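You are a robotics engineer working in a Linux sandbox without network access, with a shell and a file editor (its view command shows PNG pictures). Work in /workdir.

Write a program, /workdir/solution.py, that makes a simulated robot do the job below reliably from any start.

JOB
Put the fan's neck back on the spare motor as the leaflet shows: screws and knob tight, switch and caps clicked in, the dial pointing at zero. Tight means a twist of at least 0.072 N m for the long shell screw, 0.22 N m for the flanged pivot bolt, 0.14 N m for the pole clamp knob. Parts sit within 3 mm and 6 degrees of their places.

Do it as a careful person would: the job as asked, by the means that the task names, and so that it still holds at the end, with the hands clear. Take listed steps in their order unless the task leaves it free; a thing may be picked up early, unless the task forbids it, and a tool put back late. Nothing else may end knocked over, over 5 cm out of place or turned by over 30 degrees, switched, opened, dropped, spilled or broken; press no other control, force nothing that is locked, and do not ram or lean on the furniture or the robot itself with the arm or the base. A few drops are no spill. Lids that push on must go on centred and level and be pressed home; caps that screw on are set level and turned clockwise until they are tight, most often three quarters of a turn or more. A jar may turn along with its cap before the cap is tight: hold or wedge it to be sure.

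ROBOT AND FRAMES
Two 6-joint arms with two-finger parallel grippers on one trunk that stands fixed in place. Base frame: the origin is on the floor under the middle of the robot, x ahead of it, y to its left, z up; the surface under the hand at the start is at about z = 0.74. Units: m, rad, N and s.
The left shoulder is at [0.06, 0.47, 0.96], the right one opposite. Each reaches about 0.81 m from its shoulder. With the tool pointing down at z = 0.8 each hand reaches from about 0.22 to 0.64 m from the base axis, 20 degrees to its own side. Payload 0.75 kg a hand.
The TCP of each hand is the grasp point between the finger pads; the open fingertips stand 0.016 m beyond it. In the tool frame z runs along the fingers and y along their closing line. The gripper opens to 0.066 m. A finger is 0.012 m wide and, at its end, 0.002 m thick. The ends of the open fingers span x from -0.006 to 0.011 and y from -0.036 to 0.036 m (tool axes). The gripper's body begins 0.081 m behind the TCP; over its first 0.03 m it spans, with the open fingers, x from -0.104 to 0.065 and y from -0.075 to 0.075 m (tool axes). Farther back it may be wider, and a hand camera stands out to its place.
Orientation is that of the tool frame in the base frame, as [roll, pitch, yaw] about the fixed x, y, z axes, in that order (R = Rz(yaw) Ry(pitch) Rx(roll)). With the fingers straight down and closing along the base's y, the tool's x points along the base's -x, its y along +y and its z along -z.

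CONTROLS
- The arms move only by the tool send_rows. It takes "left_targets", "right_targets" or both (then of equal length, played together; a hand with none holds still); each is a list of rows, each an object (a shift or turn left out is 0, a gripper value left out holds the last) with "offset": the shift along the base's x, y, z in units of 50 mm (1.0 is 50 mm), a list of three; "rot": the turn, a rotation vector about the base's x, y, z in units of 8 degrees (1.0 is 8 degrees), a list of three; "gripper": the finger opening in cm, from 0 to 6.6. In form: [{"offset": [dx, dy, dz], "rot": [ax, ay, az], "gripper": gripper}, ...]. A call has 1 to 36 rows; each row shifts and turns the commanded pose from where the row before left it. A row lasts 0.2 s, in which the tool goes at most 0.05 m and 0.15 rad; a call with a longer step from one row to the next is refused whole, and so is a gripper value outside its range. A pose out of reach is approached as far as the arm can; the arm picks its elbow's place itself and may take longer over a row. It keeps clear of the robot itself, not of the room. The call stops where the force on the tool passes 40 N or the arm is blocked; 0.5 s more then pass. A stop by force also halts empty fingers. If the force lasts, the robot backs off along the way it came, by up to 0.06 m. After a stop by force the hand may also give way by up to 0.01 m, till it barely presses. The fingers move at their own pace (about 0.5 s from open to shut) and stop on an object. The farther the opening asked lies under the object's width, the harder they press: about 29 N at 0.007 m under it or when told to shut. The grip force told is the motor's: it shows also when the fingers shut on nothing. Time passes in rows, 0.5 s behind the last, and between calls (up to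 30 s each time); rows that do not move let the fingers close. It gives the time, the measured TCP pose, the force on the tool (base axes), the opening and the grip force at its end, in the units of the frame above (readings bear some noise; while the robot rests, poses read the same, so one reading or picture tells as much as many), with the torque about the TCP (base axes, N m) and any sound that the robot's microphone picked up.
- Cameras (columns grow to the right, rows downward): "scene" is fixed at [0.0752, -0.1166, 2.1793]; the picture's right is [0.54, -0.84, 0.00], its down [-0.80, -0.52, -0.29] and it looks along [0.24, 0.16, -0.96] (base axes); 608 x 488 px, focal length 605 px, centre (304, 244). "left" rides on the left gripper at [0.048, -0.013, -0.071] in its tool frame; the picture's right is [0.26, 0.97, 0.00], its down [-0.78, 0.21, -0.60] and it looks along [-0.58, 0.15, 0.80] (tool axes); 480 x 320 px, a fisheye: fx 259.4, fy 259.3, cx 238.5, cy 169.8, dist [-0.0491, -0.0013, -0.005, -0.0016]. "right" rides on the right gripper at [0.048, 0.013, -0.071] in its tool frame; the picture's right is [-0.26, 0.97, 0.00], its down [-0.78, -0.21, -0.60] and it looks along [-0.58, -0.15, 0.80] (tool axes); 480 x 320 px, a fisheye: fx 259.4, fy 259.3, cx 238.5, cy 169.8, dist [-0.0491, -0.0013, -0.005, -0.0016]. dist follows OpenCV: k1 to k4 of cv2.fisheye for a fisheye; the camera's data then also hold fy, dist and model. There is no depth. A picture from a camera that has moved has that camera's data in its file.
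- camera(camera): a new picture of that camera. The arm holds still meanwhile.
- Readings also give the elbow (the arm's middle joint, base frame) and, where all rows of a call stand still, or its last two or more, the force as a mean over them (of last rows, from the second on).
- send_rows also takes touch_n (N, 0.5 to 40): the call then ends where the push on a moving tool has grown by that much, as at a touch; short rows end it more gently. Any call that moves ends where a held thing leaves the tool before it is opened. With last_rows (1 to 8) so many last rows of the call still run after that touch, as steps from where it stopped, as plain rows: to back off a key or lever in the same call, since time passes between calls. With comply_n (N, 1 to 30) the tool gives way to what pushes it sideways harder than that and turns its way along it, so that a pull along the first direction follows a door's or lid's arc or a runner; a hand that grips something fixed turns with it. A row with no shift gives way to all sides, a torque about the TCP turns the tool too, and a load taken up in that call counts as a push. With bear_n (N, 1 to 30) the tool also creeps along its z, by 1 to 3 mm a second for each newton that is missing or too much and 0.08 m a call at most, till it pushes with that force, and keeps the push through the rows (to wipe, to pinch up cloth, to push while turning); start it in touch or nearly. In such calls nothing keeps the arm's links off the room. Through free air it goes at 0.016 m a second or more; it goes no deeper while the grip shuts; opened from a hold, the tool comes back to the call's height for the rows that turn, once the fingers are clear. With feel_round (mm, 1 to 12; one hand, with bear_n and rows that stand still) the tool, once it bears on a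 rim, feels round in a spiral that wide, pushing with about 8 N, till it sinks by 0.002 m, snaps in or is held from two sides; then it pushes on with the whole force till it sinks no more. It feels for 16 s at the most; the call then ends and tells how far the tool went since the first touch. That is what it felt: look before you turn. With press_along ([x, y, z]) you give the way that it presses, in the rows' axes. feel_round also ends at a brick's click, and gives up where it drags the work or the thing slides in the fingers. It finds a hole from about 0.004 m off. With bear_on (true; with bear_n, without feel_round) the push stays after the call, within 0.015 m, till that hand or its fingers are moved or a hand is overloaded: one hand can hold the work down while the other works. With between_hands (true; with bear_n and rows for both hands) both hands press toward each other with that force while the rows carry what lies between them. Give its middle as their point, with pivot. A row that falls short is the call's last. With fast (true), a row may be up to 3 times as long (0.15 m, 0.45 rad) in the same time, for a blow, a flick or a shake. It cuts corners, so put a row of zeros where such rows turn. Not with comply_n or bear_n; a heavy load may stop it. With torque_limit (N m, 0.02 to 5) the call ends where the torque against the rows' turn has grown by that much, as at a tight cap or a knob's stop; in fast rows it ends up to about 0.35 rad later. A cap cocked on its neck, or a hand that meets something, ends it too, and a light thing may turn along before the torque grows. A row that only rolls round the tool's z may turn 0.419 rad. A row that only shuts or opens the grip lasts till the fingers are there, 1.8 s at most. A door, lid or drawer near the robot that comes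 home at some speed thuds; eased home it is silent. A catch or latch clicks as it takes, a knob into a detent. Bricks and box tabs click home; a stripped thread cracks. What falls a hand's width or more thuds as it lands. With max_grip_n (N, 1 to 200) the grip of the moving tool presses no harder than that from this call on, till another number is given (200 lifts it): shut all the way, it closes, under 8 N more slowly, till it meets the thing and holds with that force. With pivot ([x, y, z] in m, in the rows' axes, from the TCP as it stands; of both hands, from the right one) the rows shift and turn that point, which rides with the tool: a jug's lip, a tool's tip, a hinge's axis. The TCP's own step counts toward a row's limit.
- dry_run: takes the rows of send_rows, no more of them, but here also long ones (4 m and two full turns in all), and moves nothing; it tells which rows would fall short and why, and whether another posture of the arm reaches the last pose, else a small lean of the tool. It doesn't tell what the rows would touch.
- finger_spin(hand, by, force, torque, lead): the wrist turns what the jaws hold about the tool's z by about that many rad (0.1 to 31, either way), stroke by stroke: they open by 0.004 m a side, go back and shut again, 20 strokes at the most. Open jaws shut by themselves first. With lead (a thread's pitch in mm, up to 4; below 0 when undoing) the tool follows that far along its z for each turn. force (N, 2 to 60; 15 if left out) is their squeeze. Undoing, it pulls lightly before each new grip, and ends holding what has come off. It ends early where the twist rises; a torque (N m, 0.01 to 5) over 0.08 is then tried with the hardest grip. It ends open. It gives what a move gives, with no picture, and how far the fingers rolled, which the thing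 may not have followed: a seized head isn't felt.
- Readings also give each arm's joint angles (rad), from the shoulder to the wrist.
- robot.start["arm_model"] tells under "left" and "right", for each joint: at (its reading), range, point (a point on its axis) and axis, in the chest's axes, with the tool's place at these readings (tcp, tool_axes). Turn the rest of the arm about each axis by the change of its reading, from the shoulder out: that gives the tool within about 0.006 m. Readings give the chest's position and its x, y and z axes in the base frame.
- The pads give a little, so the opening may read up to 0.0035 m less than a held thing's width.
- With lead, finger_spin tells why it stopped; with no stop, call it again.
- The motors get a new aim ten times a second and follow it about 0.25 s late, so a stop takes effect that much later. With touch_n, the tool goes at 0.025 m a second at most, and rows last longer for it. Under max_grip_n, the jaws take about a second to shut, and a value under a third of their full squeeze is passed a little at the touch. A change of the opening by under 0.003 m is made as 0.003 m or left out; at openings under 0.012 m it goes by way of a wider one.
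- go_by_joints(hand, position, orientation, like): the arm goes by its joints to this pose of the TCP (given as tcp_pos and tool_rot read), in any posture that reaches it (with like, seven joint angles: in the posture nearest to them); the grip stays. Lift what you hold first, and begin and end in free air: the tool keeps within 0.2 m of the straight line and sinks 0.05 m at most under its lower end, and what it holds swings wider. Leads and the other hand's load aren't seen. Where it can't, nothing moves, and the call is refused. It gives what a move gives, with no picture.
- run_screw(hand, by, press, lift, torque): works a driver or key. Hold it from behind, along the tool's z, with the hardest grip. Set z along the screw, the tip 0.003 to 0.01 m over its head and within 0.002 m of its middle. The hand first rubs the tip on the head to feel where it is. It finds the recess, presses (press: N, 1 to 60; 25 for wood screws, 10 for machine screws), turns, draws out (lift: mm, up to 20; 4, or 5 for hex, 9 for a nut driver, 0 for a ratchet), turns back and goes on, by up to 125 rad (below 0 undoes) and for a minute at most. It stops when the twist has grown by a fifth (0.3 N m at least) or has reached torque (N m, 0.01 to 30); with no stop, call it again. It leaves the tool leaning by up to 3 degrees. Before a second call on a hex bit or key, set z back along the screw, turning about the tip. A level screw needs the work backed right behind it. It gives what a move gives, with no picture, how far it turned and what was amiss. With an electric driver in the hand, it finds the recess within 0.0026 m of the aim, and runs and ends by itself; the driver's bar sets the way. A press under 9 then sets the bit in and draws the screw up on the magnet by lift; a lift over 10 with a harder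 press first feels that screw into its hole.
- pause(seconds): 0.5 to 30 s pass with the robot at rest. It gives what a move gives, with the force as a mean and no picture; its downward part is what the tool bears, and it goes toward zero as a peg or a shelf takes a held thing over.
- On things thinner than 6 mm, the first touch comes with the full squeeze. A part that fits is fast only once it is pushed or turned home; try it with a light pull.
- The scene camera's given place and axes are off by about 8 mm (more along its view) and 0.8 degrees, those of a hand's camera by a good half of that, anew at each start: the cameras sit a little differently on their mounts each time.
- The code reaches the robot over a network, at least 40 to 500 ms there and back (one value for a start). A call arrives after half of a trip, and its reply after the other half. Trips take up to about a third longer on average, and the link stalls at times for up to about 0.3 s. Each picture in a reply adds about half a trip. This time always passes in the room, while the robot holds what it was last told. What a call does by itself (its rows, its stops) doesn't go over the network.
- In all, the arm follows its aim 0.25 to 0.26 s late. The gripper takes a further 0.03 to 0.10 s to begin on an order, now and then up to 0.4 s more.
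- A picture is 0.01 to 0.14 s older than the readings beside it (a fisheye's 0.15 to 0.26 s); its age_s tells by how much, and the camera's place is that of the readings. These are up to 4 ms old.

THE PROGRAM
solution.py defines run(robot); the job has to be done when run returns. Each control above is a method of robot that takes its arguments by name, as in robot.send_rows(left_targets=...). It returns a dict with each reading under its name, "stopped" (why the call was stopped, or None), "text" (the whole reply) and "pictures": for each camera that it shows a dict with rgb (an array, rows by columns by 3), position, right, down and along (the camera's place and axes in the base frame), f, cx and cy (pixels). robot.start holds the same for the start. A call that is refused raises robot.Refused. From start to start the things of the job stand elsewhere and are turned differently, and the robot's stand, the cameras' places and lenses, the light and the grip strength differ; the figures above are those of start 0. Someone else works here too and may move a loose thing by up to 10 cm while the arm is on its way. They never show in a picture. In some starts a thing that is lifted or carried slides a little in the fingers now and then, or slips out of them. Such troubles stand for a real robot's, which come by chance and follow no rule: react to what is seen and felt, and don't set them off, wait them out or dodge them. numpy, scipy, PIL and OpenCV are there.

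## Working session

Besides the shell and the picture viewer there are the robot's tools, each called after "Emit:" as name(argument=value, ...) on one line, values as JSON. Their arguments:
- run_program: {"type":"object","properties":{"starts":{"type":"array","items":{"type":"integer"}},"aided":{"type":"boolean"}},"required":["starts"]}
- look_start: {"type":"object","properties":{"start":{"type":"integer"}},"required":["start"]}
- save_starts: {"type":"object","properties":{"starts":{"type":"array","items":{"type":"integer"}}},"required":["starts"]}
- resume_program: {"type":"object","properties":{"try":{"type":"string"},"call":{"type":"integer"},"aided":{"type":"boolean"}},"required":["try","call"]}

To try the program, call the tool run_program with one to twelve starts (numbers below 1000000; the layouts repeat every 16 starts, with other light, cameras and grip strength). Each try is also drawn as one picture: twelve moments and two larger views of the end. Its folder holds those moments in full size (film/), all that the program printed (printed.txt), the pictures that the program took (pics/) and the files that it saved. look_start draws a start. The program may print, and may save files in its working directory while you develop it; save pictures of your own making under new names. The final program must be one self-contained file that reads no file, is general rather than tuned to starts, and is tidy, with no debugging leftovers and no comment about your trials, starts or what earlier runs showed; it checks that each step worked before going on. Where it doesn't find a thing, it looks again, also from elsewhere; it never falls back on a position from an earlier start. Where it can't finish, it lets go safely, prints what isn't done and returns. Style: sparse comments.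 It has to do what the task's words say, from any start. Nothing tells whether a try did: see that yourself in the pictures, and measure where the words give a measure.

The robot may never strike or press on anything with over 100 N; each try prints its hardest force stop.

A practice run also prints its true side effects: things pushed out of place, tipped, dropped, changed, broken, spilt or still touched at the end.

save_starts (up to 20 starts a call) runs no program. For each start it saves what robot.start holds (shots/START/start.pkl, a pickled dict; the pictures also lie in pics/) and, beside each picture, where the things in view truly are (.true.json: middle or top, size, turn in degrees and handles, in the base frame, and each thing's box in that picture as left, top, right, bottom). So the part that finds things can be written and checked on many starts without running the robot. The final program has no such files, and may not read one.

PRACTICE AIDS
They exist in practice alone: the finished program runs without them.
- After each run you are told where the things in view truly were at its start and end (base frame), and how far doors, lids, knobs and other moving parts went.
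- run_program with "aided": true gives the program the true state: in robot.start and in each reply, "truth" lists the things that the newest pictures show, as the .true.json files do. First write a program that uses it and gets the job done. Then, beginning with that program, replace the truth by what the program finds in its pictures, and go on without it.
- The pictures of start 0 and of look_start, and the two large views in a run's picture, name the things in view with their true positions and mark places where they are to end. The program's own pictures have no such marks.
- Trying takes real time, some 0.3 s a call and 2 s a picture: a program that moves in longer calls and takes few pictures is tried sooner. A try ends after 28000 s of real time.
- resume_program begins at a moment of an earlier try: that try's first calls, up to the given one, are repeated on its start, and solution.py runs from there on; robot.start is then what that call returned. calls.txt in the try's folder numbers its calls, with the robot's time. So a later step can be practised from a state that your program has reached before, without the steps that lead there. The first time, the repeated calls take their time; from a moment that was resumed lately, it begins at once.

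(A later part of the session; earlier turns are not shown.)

```bash
cd /workdir; ls; wc -l src/*.py dev/*.py
```

```text
dev
pics
runs
shots
solution.py
src
start0
v
   278 src/a_geom.py
   181 src/b_shapes.py
   194 src/c_vision.py
   314 src/d_arm.py
   102 src/e_parts.py
   152 src/f_room.py
   145 src/g_hands.py
   339 src/h_search.py
   126 src/j_job.py
    11 dev/a2.py
     7 dev/a3.py
     9 dev/a4.py
     7 dev/a5.py
     9 dev/a6.py
    18 dev/a7.py
    21 dev/a8.py
    15 dev/aid.py
    39 dev/am.py
    13 dev/am2.py
    12 dev/am3.py
   124 dev/ba.py
    37 dev/base0.py
    70 dev/col0.py
    17 dev/e1.py
    18 dev/e2.py
    20 dev/e3.py
    36 dev/e4.py
     9 dev/ed.py
    19 dev/fr.py
    78 dev/hooks.py
    22 dev/kin0.py
    13 dev/lg.py
    46 dev/lib.py
    24 dev/m_aided.py
    22 dev/m_e5.py
    17 dev/m_rec.py
    16 dev/m_x.py
     5 dev/mk.py
     7 dev/ov.py
    12 dev/p1.py
    29 dev/p10.py
     7 dev/p11.py
    10 dev/p2.py
    10 dev/p3.py
    15 dev/p4.py
    13 dev/p5.py
    17 dev/p6.py
    13 dev/p7.py
    10 dev/p8.py
    25 dev/p9.py
     8 dev/q.py
    35 dev/refit.py
    16 dev/s1.py
     5 dev/s2.py
    11 dev/s3.py
    16 dev/s4.py
     9 dev/s5.py
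    10 dev/s6.py
    14 dev/s7.py
    30 dev/s8.py
    26 dev/sfm.py
    18 dev/t1.py
    30 dev/t2.py
    15 dev/t3.py
    31 dev/tl.py
   118 dev/vis0.py
  3145 total
```

```bash
cd /workdir; cat src/e_parts.py src/f_room.py
```

```text
# ---------------------------------------------------------------- the parts

ROUND = 24
TURNS, PITCH = 6, 0.8 * MM
# Redness and brightness beside the table's wood.
BLACK, WHITE, GREY, STEEL, RED, BROWN, ORANGE = (0, -1.8), (0, 0.9), (0, 0.4), (0, 0), (0.85, -0.9), (0.35, -0.9), (0.35, -0.3)


def pinch(z, width, x=0.0, across=(0,), dislike=0.0):
    """Places where the pads can close on a part: frame (closing along its y), width, and a cost."""
    return [(shift(x, 0, z) @ turn(EZ, a), width * MM, dislike) for a in across]


class Thing:
    """A shape, and T, where it is believed to be."""

    def __init__(self, shape, T=None):
        self.shape, self.T, self.sure = shape, T, False


class Part(Thing):
    """A loose part. It looks the same after 1 / fold of a turn about its z."""

    def __init__(self, name, shape, fold, colour, pinches, rests=(0,), stays=1, tilts=None):
        super().__init__(shape)
        self.name, self.fold, self.colour, self.fitted = name, fold, colour, False
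        self.turns = spun(2, np.arange(fold) * 2 * np.pi / fold)
        points = np.vstack([shape.edges(eye)[:, :3] for eye in (EX, EY)])
        self.points = points[np.unique((points / (0.13 * shape.radius)).round(), axis=0, return_index=True)[1]]
        self.rests = [turn(EY, r) if np.isscalar(r) else r for r in rests]
        self.rests = [lifted(R, -(points @ R[2, :3]).min()) for R in self.rests]
        self.stays = self.rests[:stays]
        tilts = np.arange(-180, 180, 7.5) if tilts is None else tilts
        grips = [(F @ turn(EZ, flip) @ turn(EY, tilt) @ DOWN @ pose(-PAD), width, dislike)
                 for F, width, dislike in pinches for flip in ((0, 180) if fold % 2 else (0,)) for tilt in tilts]
        self.grips, self.widths, self.dislikes = map(np.array, zip(*grips))

    def doubt(self, T, mm, degrees):
        """Covariance in the part's frame, from deviations about its middle in the axes that T is given in."""
        A = adjoint(inv(T) @ pose(apply(T, self.shape.middle)))
        A[5] *= self.fold != ROUND
        return A @ spread(mm, degrees) @ A.T


def make_parts():
    around, sides = np.arange(0, 180, 30), (0, turn(EX, 90), 90)
    screws = [Part(f"{side} shell screw", screw_shape(), ROUND, STEEL, pinch(42.5, 8.2), (87,)) for side in ("left", "right")]
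    return dict(
        ring=Part("tilt ring", ring_shape(), ROUND, BLACK, pinch(5, 37.4) + pinch(7, 37.4, dislike=0.3)),
        lower=Part("lower shell", lower_shape(), 1, WHITE, pinch(28, 38.6, -59), (0, 180)),
        switch=Part("switch", switch_shape(), 4, BROWN, pinch(18, 27.5), (0, 90), 2),
        terminal=Part("terminal block", terminal_shape(), 2, ORANGE, pinch(16, 13.4) + pinch(16, 31.4, across=(90,)), sides),
        capacitor=Part("capacitor", capacitor_shape(), 2, BLACK, pinch(21, 13.6) + pinch(21, 31.7, across=(90,)), sides[:2]),
        sleeve=Part("pole sleeve", sleeve_shape(), ROUND, BLACK, pinch(0, 31.8), (90, 0)),
        upper=Part("upper shell", upper_shape(), 1, WHITE, pinch(25, 14.4, -79.5, (90,))),
        screw1=screws[0],
        screw2=screws[1],
        washer=Part("washer", washer_shape(), ROUND, RED, pinch(3.6, 27.4) + pinch(5, 27.4, dislike=0.3)),
        bolt=Part("pivot bolt", bolt_shape(), ROUND, STEEL, pinch(25, 20.8), (71, 180)),
        bush=Part("cord bush", bush_shape(), ROUND, BLACK, pinch(13, 15.8), (0, 90, 180)),
        cap=Part("pivot cap", cap_shape(), ROUND, GREY, pinch(8, 34.6)),
        knob=Part("clamp knob", knob_shape(), 8, BLACK, pinch(22, 29.6), (52, 90, 0, 180, 148), 2),
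        dial=Part("dial", dial_shape(), 1, BLACK, pinch(18, 6.4) + pinch(8, 34, across=around, dislike=0.3)),
    )


class Seat:
    """Where a part goes on its base part. It first meets something `entry` millimetres higher, with its point `lead`."""

    def __init__(self, base, T, entry, lead=(0, 0, 0), drop=0.0, push=0.0, thread=None):
        self.base, self.T, self.push, self.thread = base, T, push, thread
        self.entry, self.lead, self.drop = entry * MM, np.array(lead) * MM, drop * MM


class Thread:
    """The twist that a fastener needs, and the fingertips' height and width for running it in and for tightening it."""

    def __init__(self, torque, running, tightening, follow=1.0, squeeze=200):
        self.torque, self.follow, self.squeeze = torque, follow, squeeze
        self.running, self.tightening = np.array(running) * MM, np.array(tightening) * MM


# In the leaflet's order.
SEATS = dict(
    ring=Seat(None, shift(0, 0, 57.7), 21.5),
    lower=Seat(None, shift(-71.7, 0, 46), 13, (71.7, 0, 20.5)),
    switch=Seat("lower", shift(0, 0, 9.7), 5, push=28),
    terminal=Seat("lower", shift(26.5, 0, 9.7) @ turn(EZ, 90), 5),
    capacitor=Seat("lower", shift(-26.5, 0, 9.7) @ turn(EZ, 90), 5),
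    sleeve=Seat("lower", shift(-77, 0, 29.6) @ turn(EY, 90), 16, drop=5),
    upper=Seat("lower", shift(0, 0, 30), 13),
    screw1=Seat("upper", shift(0, 34.8, -10.8), 40.3, drop=5, thread=Thread(0.072, (42.6, 8.2), (41.7, 8.2), follow=0.5)),
    screw2=Seat("upper", shift(0, -34.8, -10.8), 40.3, drop=5, thread=Thread(0.072, (42.6, 8.2), (41.7, 8.2), follow=0.5)),
    washer=Seat(None, shift(0, 0, 75.2), 4),
    bolt=Seat(None, shift(0, 0, 55.5), 23.7, drop=5, thread=Thread(0.22, (27.2, 9.2), (24.6, 20.8))),
    bush=Seat("upper", shift(31, 0, 30.1), 6.3, push=28),
    cap=Seat(None, shift(0, 0, 75.2), 10, push=28),
    knob=Seat("upper", shift(-79.5, 0, 20), 11, drop=5, thread=Thread(0.14, (19, 30.5), (19, 30.5), follow=0, squeeze=11)),
    dial=Seat("upper", shift(0, 0, 30.5) @ turn(EZ, 90), 6.5, push=28),
)


# ---------------------------------------------------------------- finding a way

def hand_points():
    """Points on a shut hand: place, the way it goes as the jaws open, and the room that it needs."""
    rows = []
    for side, z in itertools.product((1, -1), (15.6, 12, 8, 3, -3, -10, -19, -30, -41)):
        s = (15.6 - z) / 56.6
        for x, y in itertools.product(np.linspace(-3.4 - 5.6 * s, 8.6 + 11.4 * s, 3), (5 * s, 2 + 21 * s)):
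            rows.append((x, side * y, z, side, 0.6 + 4 * s))
    rows += [(x, side * y, -55, side, 6) for side in (1, -1) for x in (-12, 9, 30) for y in (4, 25)]
    rows += [(x, y, -81, 0, 10) for x in np.linspace(-104, 65, 8) for y in np.linspace(-75, 75, 7) if abs(x) < 45 or abs(y) < 30]
    rows += [(x, y, -63, 0, 8) for x in (38, 65) for y in (-30, 0, 30)]
    rows += [(x, y, z, 0, 25) for x in (-110, -65, -20, 25) for y in (-25, 25) for z in (-125, -170)]
    return np.array(rows) * [MM, MM, MM, 0.5, MM]


HAND = hand_points()
FAR = 40 * MM


class Room:
    """What stands where, and which moves keep clear of it."""

    def __init__(self, robot):
        self.robot = robot
        self.arms = [Arm(robot, "left"), Arm(robot, "right")]
        fixtures = cradle_shape() + stands_shape()
        self.wood = fixtures + Shape([box(*TOP, (-20, 0))])
        self.bench = Thing(fixtures + motor_shape() + surroundings_shape())
        self.leaflet = Thing(leaflet_shape())
        self.trunk = Thing(Shape([box((-150, 155), 1210, (700, 805))]), np.eye(4))
        self.parts = make_parts()
        self.busy = None
        self.random = np.random.default_rng(0)

    def things(self, *but):
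        but += tuple(arm.held for arm in self.arms)
        return [(p.shape, p.T) for p in (self.bench, self.leaflet, self.trunk, *self.parts.values()) if p.T is not None and p not in but]

    def distance(self, points, things, limit=FAR):
        """From points to the nearest of the things, up to a limit."""
        flat = points.reshape(-1, 3)
        out = np.full(len(flat), limit)
        for shape, T in things:
            ids = np.flatnonzero(((flat - apply(T, shape.middle)) ** 2).sum(1) < (shape.radius + limit) ** 2)
            local = apply(inv(T), flat[ids])
            close = (local.max(0, initial=-9) > shape.lows - limit) & (local.min(0, initial=9) < shape.highs + limit)
            for i in np.flatnonzero(close.all(1)):
                near = ((local > shape.lows[i] - limit) & (local < shape.highs[i] + limit)).all(1)
                if near.any():
                    out[ids[near]] = np.minimum(out[ids[near]], shape.solids[i].distance(local[near]))
        return out.reshape(points.shape[:-1])

    def clearance(self, arm, q, opening, things, load=None, enough=10 * MM):
        """The least room to spare around the hand, the forearm and a load, for a stack of joint values."""
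        elbow, wrist, tool = (arm.base(arm.errors) @ T for T in arm.chain(q + arm.errors[6:12]))
        local = HAND[:, :3] + HAND[:, 3:4] * EY * (np.zeros(len(q)) + opening)[:, None, None]
        needs = HAND[:, 4]
        if load is not None:
            local, needs = np.concatenate([local, np.tile(load, (len(q), 1, 1))], 1), np.r_[needs, np.zeros(len(load))]
        points = local @ tool[:, :3, :3].transpose(0, 2, 1) + tool[:, None, :3, 3]
        forearm = wrist[:, None, :3, 3] + np.linspace(0, 0.6, 5)[:, None] * (elbow - wrist)[:, None, :3, 3]
        points, needs = np.concatenate([points, forearm], 1), np.r_[needs, [55 * MM] * 5]
        spare = np.minimum((points[..., 2] - TABLE - needs + 4 * np.maximum(points[..., 2] - TABLE - needs, 0)).min(1), enough)
        for group in (needs < 11 * MM, needs >= 11 * MM):
            gaps = self.distance(points[:, group], things, needs[group].max() + enough) - needs[group]
            spare = np.minimum(spare, gaps.min(1))
        return spare

    def effort(self, arm, tools, openings, things, level=True):
        """A cost for each tool pose; infinite where the hand can't come down to it."""
        cost = np.full(len(tools), np.inf)
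        tilt, slope = np.arccos(np.clip(-tools[:, 2, 2], -1, 1)) / DEG, np.abs(tools[:, 2, 1]) / DEG * level
        ids = np.flatnonzero((tilt < 56) & (slope < 14))
        q, above = arm.joints(tools[ids]), arm.joints(lifted(tools[ids], 45 * MM))
        ok = arm.allows(q) & arm.allows(above) & (np.abs(q[:, 5]) < 2.8) & (arm.stretch(above) < REACH - 15 * MM * level)
        ids, q, above = ids[ok], q[ok], above[ok]
        if len(ids):
            spare = self.clearance(arm, q, openings[ids], things, enough=5 * MM)
            cost[ids] = ((tilt[ids] / 32) ** 2 + (slope[ids] / 6) ** 2 + 0.03 * q[:, 5] ** 2 + 0.6 * (1 - spare / (5 * MM)) ** 2
                         + 0.3 * np.exp((arm.stretch(above) - REACH) / (8 * MM)) + np.exp((0.2 - q[:, 4]) / 0.12))
            cost[ids[spare < 0]] = np.inf
        return cost

    def grip_costs(self, arm, part, poses, slack=9 * MM):
        """For each of a part's grips the least cost over equivalent poses, and the pose that has it."""
        poses = np.array(poses)
        tools = (poses[:, None] @ part.grips).reshape(-1, 4, 4)
        cost = self.effort(arm, tools, np.tile(part.widths, len(poses)) + slack, self.things(part)).reshape(len(poses), -1)
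        return cost.min(0) + part.dislikes / 2, poses[cost.argmin(0)]

    def free_spots(self, part):
        """Roomy places on the table near the robot: to its left, in the middle and to its right."""
        x, y = np.meshgrid(np.arange(0.265, 0.48, 0.01), np.arange(-0.36, 0.5, 0.01))
        points = np.stack([x.ravel(), y.ravel(), np.full(x.size, TABLE + 3 * MM)], 1)
        need = part.shape.radius + 32 * MM
        room = self.distance(points, self.things(part), need)
        merits = [5 * room - np.hypot(points[:, 0] - 0.3, points[:, 1] - side) for side in (0.22, 0.0, -0.2)]
        return [np.r_[points[merit.argmax(), :2], TABLE] for merit in merits]

    def route(self, part, seats):
        """The first leg of the cheapest way to a seat: the arm, the grip, the part's pose, and where it is set down between."""
        nodes = [part.T @ part.turns, np.array(seats)]
        legs = self.cheapest(part, nodes)
        if not legs or legs[0] > 2.2:
            for spot, rest in itertools.product(self.free_spots(part), part.stays):
                fold = part.fold if abs(rest[2, 2]) > 0.99 else 1
                for yaw in np.arange(0, 360 / fold, 45):
                    T = turn(EZ, yaw) @ rest
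                    nodes.append(pose(spot - apply(T, part.shape.middle) * [1, 1, 0]) @ T @ part.turns)
            legs = self.cheapest(part, nodes)
        if not legs:
            raise Trouble(f"no way to take the {part.name}")
        _, arm, grip, start, target = legs
        return arm, grip, start, None if target == 1 else nodes[target]

    def cheapest(self, part, nodes):
        found = [[self.grip_costs(arm, part, poses, (4 if i == 1 else 9) * MM) for i, poses in enumerate(nodes)] for arm in self.arms]
        costs = np.array([[cost for cost, _ in row] for row in found]).transpose(1, 0, 2).reshape(len(nodes), -1)
        both = costs[:, None] + costs[None]
        leg = both.min(2) + 1.0
        remaining = np.where(np.arange(len(nodes)) == 1, 0, np.inf)
        for _ in range(3):
            remaining = np.minimum(remaining, (leg + remaining).min(1))
        target = 1 + int((leg[0] + remaining)[1:].argmin())
        if not np.isfinite(leg[0, target] + remaining[target]):
            return None
        side, grip = divmod(int(both[0, target].argmin()), len(part.grips))
        return leg[0, target] + remaining[target], self.arms[side], grip, found[side][0][1][grip], target

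    def travel(self, arm, goal, opening=None):
        """Brings an arm to joint values over whatever stands between, with the other arm out of the way."""
        load = None if arm.held is None else apply(arm.grasp, arm.held.points)
        width, things = max(arm.width, opening or 0), self.things()
        ends = self.clearance(arm, np.array([arm.q, goal]), width, things, load, 25 * MM)
        ways = []
        for rise in (0, 0.06, 0.12, 0.2, 0.3, 0.45, 0.6):
            stops = [arm.q, *(np.clip(q + rise * np.array([0, -1, 0, 0, 1, 0]), *arm.limits) for q in (arm.q, goal) if rise), goal]
            path = sum((arm.paced(a, b) for a, b in zip(stops, stops[1:])), [])
            fine = np.vstack([np.linspace(a, b, 2, endpoint=False) for a, b in zip([arm.q, *path], path)])
            gone = np.r_[0, np.cumsum(np.abs(np.diff(fine, axis=0)) @ [0.5, 0.5, 0.35, 0.2, 0.2, 0.1])]
            need = np.minimum(np.minimum(ends[0] + gone / 5, ends[1] + (gone[-1] - gone) / 5), 25 * MM) - 3 * MM
            ways.append(((self.clearance(arm, fine, width, things, load, 25 * MM) - need).min(), path))
            if ways[-1][0] > 0:
                break
        spare, path = max(ways, key=lambda way: way[0])
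        if spare < -12 * MM:
            raise Trouble("no clear way")
        arm.follow(path, opening, free=False)
        arm.nudge(np.zeros(6))
```

```bash
cd /workdir; cat src/g_hands.py src/j_job.py
```

```text
# ---------------------------------------------------------------- taking and setting down

class Hands(Room):
    """Looks, takes parts and sets them down."""

    def parked(self, arm):
        return arm.nominal_joints(pose([0.3, arm.shoulder[1], TABLE + 0.27]) @ DOWN)

    def go(self, arm, T, opening=None):
        for other in self.arms:
            if other is not arm and np.abs(other.q - self.parked(other))[:3].max() > 0.1:
                self.travel(other, np.r_[self.parked(other)[:5], np.clip(other.q[5], -0.5, 0.5)])
        q, self.busy = arm.joints(T), arm
        if not arm.allows(q):
            raise Trouble("that lies out of reach")
        self.travel(arm, q, opening)

    def sight_bench(self, picture):
        arm = picture.arm
        arm.place(picture)
        search = WIDE_SEARCH if len(arm.sightings) < 10 else {}
        return arm.learn(picture, self.bench.T, arm.compare(picture, self.bench.shape, self.bench.T, self.things(self.bench), **search))

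    def look(self, arm):
        picture = arm.picture()
        if arm.held is not None:
            picture.blockers.append((arm.held.shape, inv(arm.eye(None)) @ arm.grasp))
        self.sight_bench(picture)
        return picture

    def refine(self, part, pictures, mm, degrees, blurs=(2, 1)):
        fit = Fit(part.shape, part.T, part.doubt(part.T, mm, degrees), pictures, self.things(part), blurs)
        note("refine", part, pictures, fit)
        if fit.count > 20 and fit.score > 0.25:
            part.T = fit.T
        return fit

    def check_grasp(self, arm, picture, mm=(0.7, 0.3, 0.7), degrees=(1.5, 2.5, 1.5)):
        """Measures how the held part sits in the fingers."""
        part, tool = arm.held, arm.true(picture.q)
        picture.blockers.pop()
        fit = Fit(part.shape, tool @ arm.grasp, part.doubt(arm.grasp, mm, degrees), [picture], self.things(), (2, 1))
        note("grasp", part, [picture], fit, tool @ arm.grasp)
        if fit.count > 15 and fit.score > 0.25:
            arm.grasp = inv(tool) @ fit.T
        picture.blockers.append((part.shape, inv(arm.eye(None)) @ arm.grasp))
        return fit

    def hover(self, arm, T, opening, least=25 * MM):
        """The lowest pose over T from which the hand can travel."""
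        load = None if arm.held is None else apply(arm.grasp, arm.held.points)
        poses = np.array([lifted(T, h) for h in least + np.arange(0, 60, 5) * MM])
        q = arm.joints(poses)
        ok = arm.allows(q)
        if not ok.any():
            raise Trouble("that lies out of reach")
        return poses[ok][self.clearance(arm, q[ok], opening, self.things(), load, 18 * MM).argmax()]

    def roomiest(self, arm, T, width, things, most=16):
        """The widest opening round a part for which the fingers have room."""
        openings = np.minimum(width + np.linspace(most, 4, 7) * MM, WIDEST)
        return openings[self.clearance(arm, np.tile(arm.joints(T), (7, 1)), openings, things, enough=2 * MM).round(4).argmax()]

    def come_down(self, arm, T, above, point=PAD, opening=None, within=0.45 * MM):
        """Stops a height over T, from where a dip takes a point of the tool to its place."""
        q = arm.joints(T)
        before = arm.true(q + np.eye(6)[1] * above / arm.jacobian(q, point)[2, 1])
        if arm.height(before) > 12 * MM:
            arm.glide(lifted(before, 8 * MM), 12 * MM, opening=opening)
        arm.glide(before, 3 * MM, opening=opening)
        arm.settle(T, point, within)
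        note("settled", arm, T, point)

    def take(self, arm, part, grip, start):
        offset, width = inv(part.T) @ start @ part.grips[grip], part.widths[grip]
        self.go(arm, self.hover(arm, part.T @ offset, WIDEST, 30 * MM), WIDEST)
        if self.refine(part, [self.look(arm)], (2, 2, 0.3), (0.3, 0.3, 3)).score < 0.22:
            raise Trouble(f"the {part.name} isn't where it was")
        T = part.T @ offset
        self.come_down(arm, T, 5 * MM, opening=self.roomiest(arm, T, width, self.things(part)), within=0.7 * MM)
        arm.dip(T)
        arm.grip(0)
        note("gripped", arm, T, PAD)
        if not -5 * MM < arm.width - width < 4 * MM:
            arm.grip(width + 12 * MM)
            arm.glide(lifted(T, 40 * MM), 15 * MM)
            raise Trouble(f"the {part.name} isn't in the fingers")
        arm.held, arm.grasp = part, inv(part.grips[grip])
        arm.grasp = pose((apply(inv(arm.tool) @ T, PAD) - PAD) * [1, 0, 1]) @ arm.grasp
        if "screw" in part.name:
            for height in (3, 7, 12, 18, 25):
                arm.glide(lifted(T, height * MM), 1.2 * MM, free=False)
                note("gripped", arm, T, PAD)
        arm.glide(self.hover(arm, T, width, 40 * MM), 10 * MM, rest=1)
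        self.check_grasp(arm, self.look(arm))

    def placing(self, arm, poses):
        """Of equivalent poses for the held part, the index of the handiest."""
        tools = poses @ inv(arm.grasp)
        for rise in (0, 2, 5):
            cost = self.effort(arm, lifted(tools, rise * MM), np.full(len(tools), arm.width + 4 * MM), self.things(), level=False)
            if np.isfinite(cost).any():
                return int((cost + 0.05 * np.abs(arm.joints(tools)[:, 5] - arm.q[5])).argmin())
        raise Trouble(f"no way to set the {arm.held.name} down")

    def sink(self, arm, depth, point=PAD, pace=4 * MM):
        """Lowers the tool straight by a depth, or till it bears."""
        T = lifted(arm.tool, -depth)
        for _ in range(20):
            left = arm.height(T)
            if left < 4 * MM or arm.bears():
                break
            arm.glide(lifted(T, max(left - pace, 2 * MM)), 2 * MM, free=False)
            note("sink", arm, T, PAD)
        return arm.dip(T, point)

    def press(self, arm, force, point):
        """Bears straight down through a point of the tool, then eases off."""
        aim = arm.aim
        for _ in range(8):
            missing = force - arm.force[2]
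            if missing < 1.5:
                break
            arm.play([arm.aim - arm.jacobian(arm.q, point)[2] * min(0.8 * missing, 10) / STIFFNESS])
            note("press", arm, arm.tool, PAD)
        arm.play([aim])

    def let_go(self, arm):
        part, T = arm.held, arm.tool
        arm.grip(self.roomiest(arm, T, arm.width + 2 * MM, self.things(), 10))
        part.T, arm.held = T @ arm.grasp, None
        arm.glide(self.hover(arm, T, WIDEST, 30 * MM), 8 * MM)
        arm.grip(WIDEST)

    def set_down(self, arm, poses):
        part, goal = arm.held, poses[self.placing(arm, poses)]
        T = goal @ inv(arm.grasp)
        self.go(arm, self.hover(arm, T, arm.width))
        self.come_down(arm, T, 4 * MM, within=3 * MM)
        arm.dip(lifted(T, -0.5 * MM))
        self.let_go(arm)
        part.T = pose((part.T[:3, 3] - goal[:3, 3]) * [1, 1, 0]) @ goal
        self.refine(part, [self.look(arm)], (2, 2, 0.1), (0.1, 0.1, 4))


# ---------------------------------------------------------------- the job

PECKS = [np.zeros(3)] * 2 + [turn(EZ, a)[:3, 0] * r * MM for r, step in ((1.2, 90), (2.2, 60)) for a in range(0, 360, step)]


class Job(Search):
    def survey(self):
        for arm in self.arms:
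            arm.jump(self.parked(arm))
        self.pictures = []
        for arm, side in zip(self.arms, (1, -1)):
            for (x, y, z), yaw, lean in (((0.36, 0.16, 0.27), -20, 30), ((0.40, 0.30, 0.22), -80, 10), ((0.33, 0.03, 0.17), 35, 15),
                                         ((0.42, 0.10, 0.25), -140, 25), ((0.30, 0.20, 0.15), -35, 0)):
                self.go(arm, pose([x, side * y, TABLE + z]) @ turn(EZ, side * yaw) @ turn(EY, lean) @ DOWN, WIDEST)
                picture = self.look(arm)
                if len(self.pictures) % 5 < 2:
                    note("fingers", arm.sight_fingers(picture).score)
                self.pictures.append(picture)
            note("calibrated", len(arm.sightings), arm.errors * 1000)

    def insert(self, arm, key):
        part, seat = arm.held, SEATS[key]
        base = self.parts.get(seat.base, self.bench)
        rise = seat.drop
        spin = part.turns[self.placing(arm, lifted(base.T @ seat.T, rise) @ part.turns)]
        self.go(arm, self.hover(arm, base.T @ seat.T @ spin @ inv(arm.grasp), arm.width, seat.entry + 18 * MM))
        for aside in PECKS:
            picture = self.look(arm)
            self.check_grasp(arm, picture)
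            if seat.base:
                self.refine(base, [picture], (0.4, 0.4, 0.2), 0.3, (1,))
            T, lead = pose(aside) @ base.T @ seat.T @ spin @ inv(arm.grasp), apply(arm.grasp, seat.lead)
            self.come_down(arm, lifted(T, seat.entry), 3.5 * MM, lead)
            note("picture", arm)
            arm.dip(lifted(T, seat.entry - 2.5 * MM), lead)
            self.sink(arm, arm.height(T, lead) - (seat.drop or -1.5 * MM), lead)
            note("inserted", arm, T, lead)
            note("picture", arm)
            if arm.height(T, lead) < seat.entry - 3 * MM or seat.push:
                break
            arm.glide(lifted(T, seat.entry + 5 * MM))
        if seat.push:
            self.press(arm, seat.push, lead)
            note("inserted", arm, T, lead)
        self.let_go(arm)
        part.T = base.T @ seat.T @ spin
        if seat.thread:
            return self.tighten(arm, key)
        self.refine(part, [self.look(arm)], 1, 1.5)

    def stance(self, arm, point):
        return pose(point) @ turn(EZ, heading(point - arm.shoulder)) @ DOWN @ pose(-TIP)

    def wind_back(self, arm, T, roll, opening, height):
        """Opens the jaws, rolls them back and centres them on T again."""
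        self.wind(arm, roll - arm.aim[5], opening)
        T = T @ turn(EZ, (arm.q[5] - arm.joints(T)[5]) / DEG)
        arm.settle(T, TIP, 1.1 * MM, height)
        arm.nudge(np.zeros(6), relax=True)

    def wind(self, arm, by, opening=0, **limits):
        """Sets the jaws and rolls them clockwise; tells whether that went freely."""
        try:
            arm.play([arm.aim + np.eye(6)[5] * a for a in np.linspace(0, by, 2 + int(abs(by) / 0.38))], opening, **limits)
        except Trouble:
            return False
        return True

    def tighten(self, arm, key):
        part, seat = self.parts[key], SEATS[key]
        base, thread = self.parts.get(seat.base, self.bench), seat.thread
        arm = self.arms[0]
        self.go(arm, lifted(self.stance(arm, apply(part.T, EZ * thread.running[0])), 28 * MM), WIDEST)
        picture = self.look(arm)
        if seat.base:
            self.refine(base, [picture], (0.7, 0.7, 0.1), 0.3)
        part.T = lifted(base.T @ seat.T, 5 * MM)
        self.refine(part, [picture], (0.2, 0.2, 3), 0.2)
        part.T = base.T @ seat.T
        high, low = (self.stance(arm, apply(part.T, EZ * height)) for height, _ in (thread.running, thread.tightening))
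        left = TURNS * 2 * np.pi
        self.come_down(arm, lifted(high, TURNS * PITCH * thread.follow), 1 * MM, TIP, thread.running[1] + 9 * MM, 1.5 * MM)
        note("snapshot", "turn_" + key)
        outward = heading(part.T[:3, 3] - base.T[:3, 3]) if seat.base else heading(high[:3, 0])
        middle = wrap(heading(high[:3, 0]) - outward) * DEG
        for _ in range(8):
            while left > 0:
                by = 5.4 if left > 5 else min(left + 0.2, 2.8)
                gap = left / (2 * np.pi) * PITCH
                self.wind_back(arm, lifted(high, gap * thread.follow), np.clip(middle - by / 2, -2.9, 2.9 - by),
                               thread.running[1] + 9 * MM, 0.6 * MM + 0.4 * gap * (1 - thread.follow))
                note("stroke", arm, part, low)
                free = self.wind(arm, by, torque_limit=0.08, max_grip_n=thread.squeeze)
                left = (left - by) * free
                note("stroke", arm, part, low)
            left = 2.6
            for i in range(3):
                arm.play([arm.aim], thread.tightening[1] + 7 * MM, max_grip_n=200)
                self.wind_back(arm, low, 2.6 * round(middle / np.pi) - 0.35, thread.tightening[1] + 7 * MM, 0.4 * MM)
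                arm.grip(0)
                twists = []
                while len(twists) < 12 and sum(twists[-4:]) < 4 * 1.3 * thread.torque:
                    arm.play([arm.aim + np.eye(6)[5] * a for a in (0.03, 0.06)])
                    twists.append(arm.torque[2] - 0.03)
                note("stroke", arm, part, low, np.array(twists) * 100)
                note("shot", arm, part)
                if np.mean(twists[-4:]) < 0.03:
                    break
                if sum(twists[-4:]) >= 4 * 1.3 * thread.torque or i == 2:
                    arm.grip(thread.tightening[1] + 9 * MM)
                    arm.glide(lifted(arm.tool, 35 * MM))
                    return
        raise Trouble(f"the {part.name} doesn't get tight")

    def fit_part(self, key):
        part, seat = self.parts[key], SEATS[key]
        base = self.parts.get(seat.base, self.bench)
        for _ in range(4):
            arm, grip, start, stop = self.route(part, lifted(base.T @ seat.T, seat.drop) @ part.turns)
            note("route", key, arm.side, stop is None, angle((start @ part.grips[grip])[:3, 2], -EZ))
            self.take(arm, part, grip, start)
            if stop is None:
                return self.insert(arm, key)
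            self.set_down(arm, stop)
```

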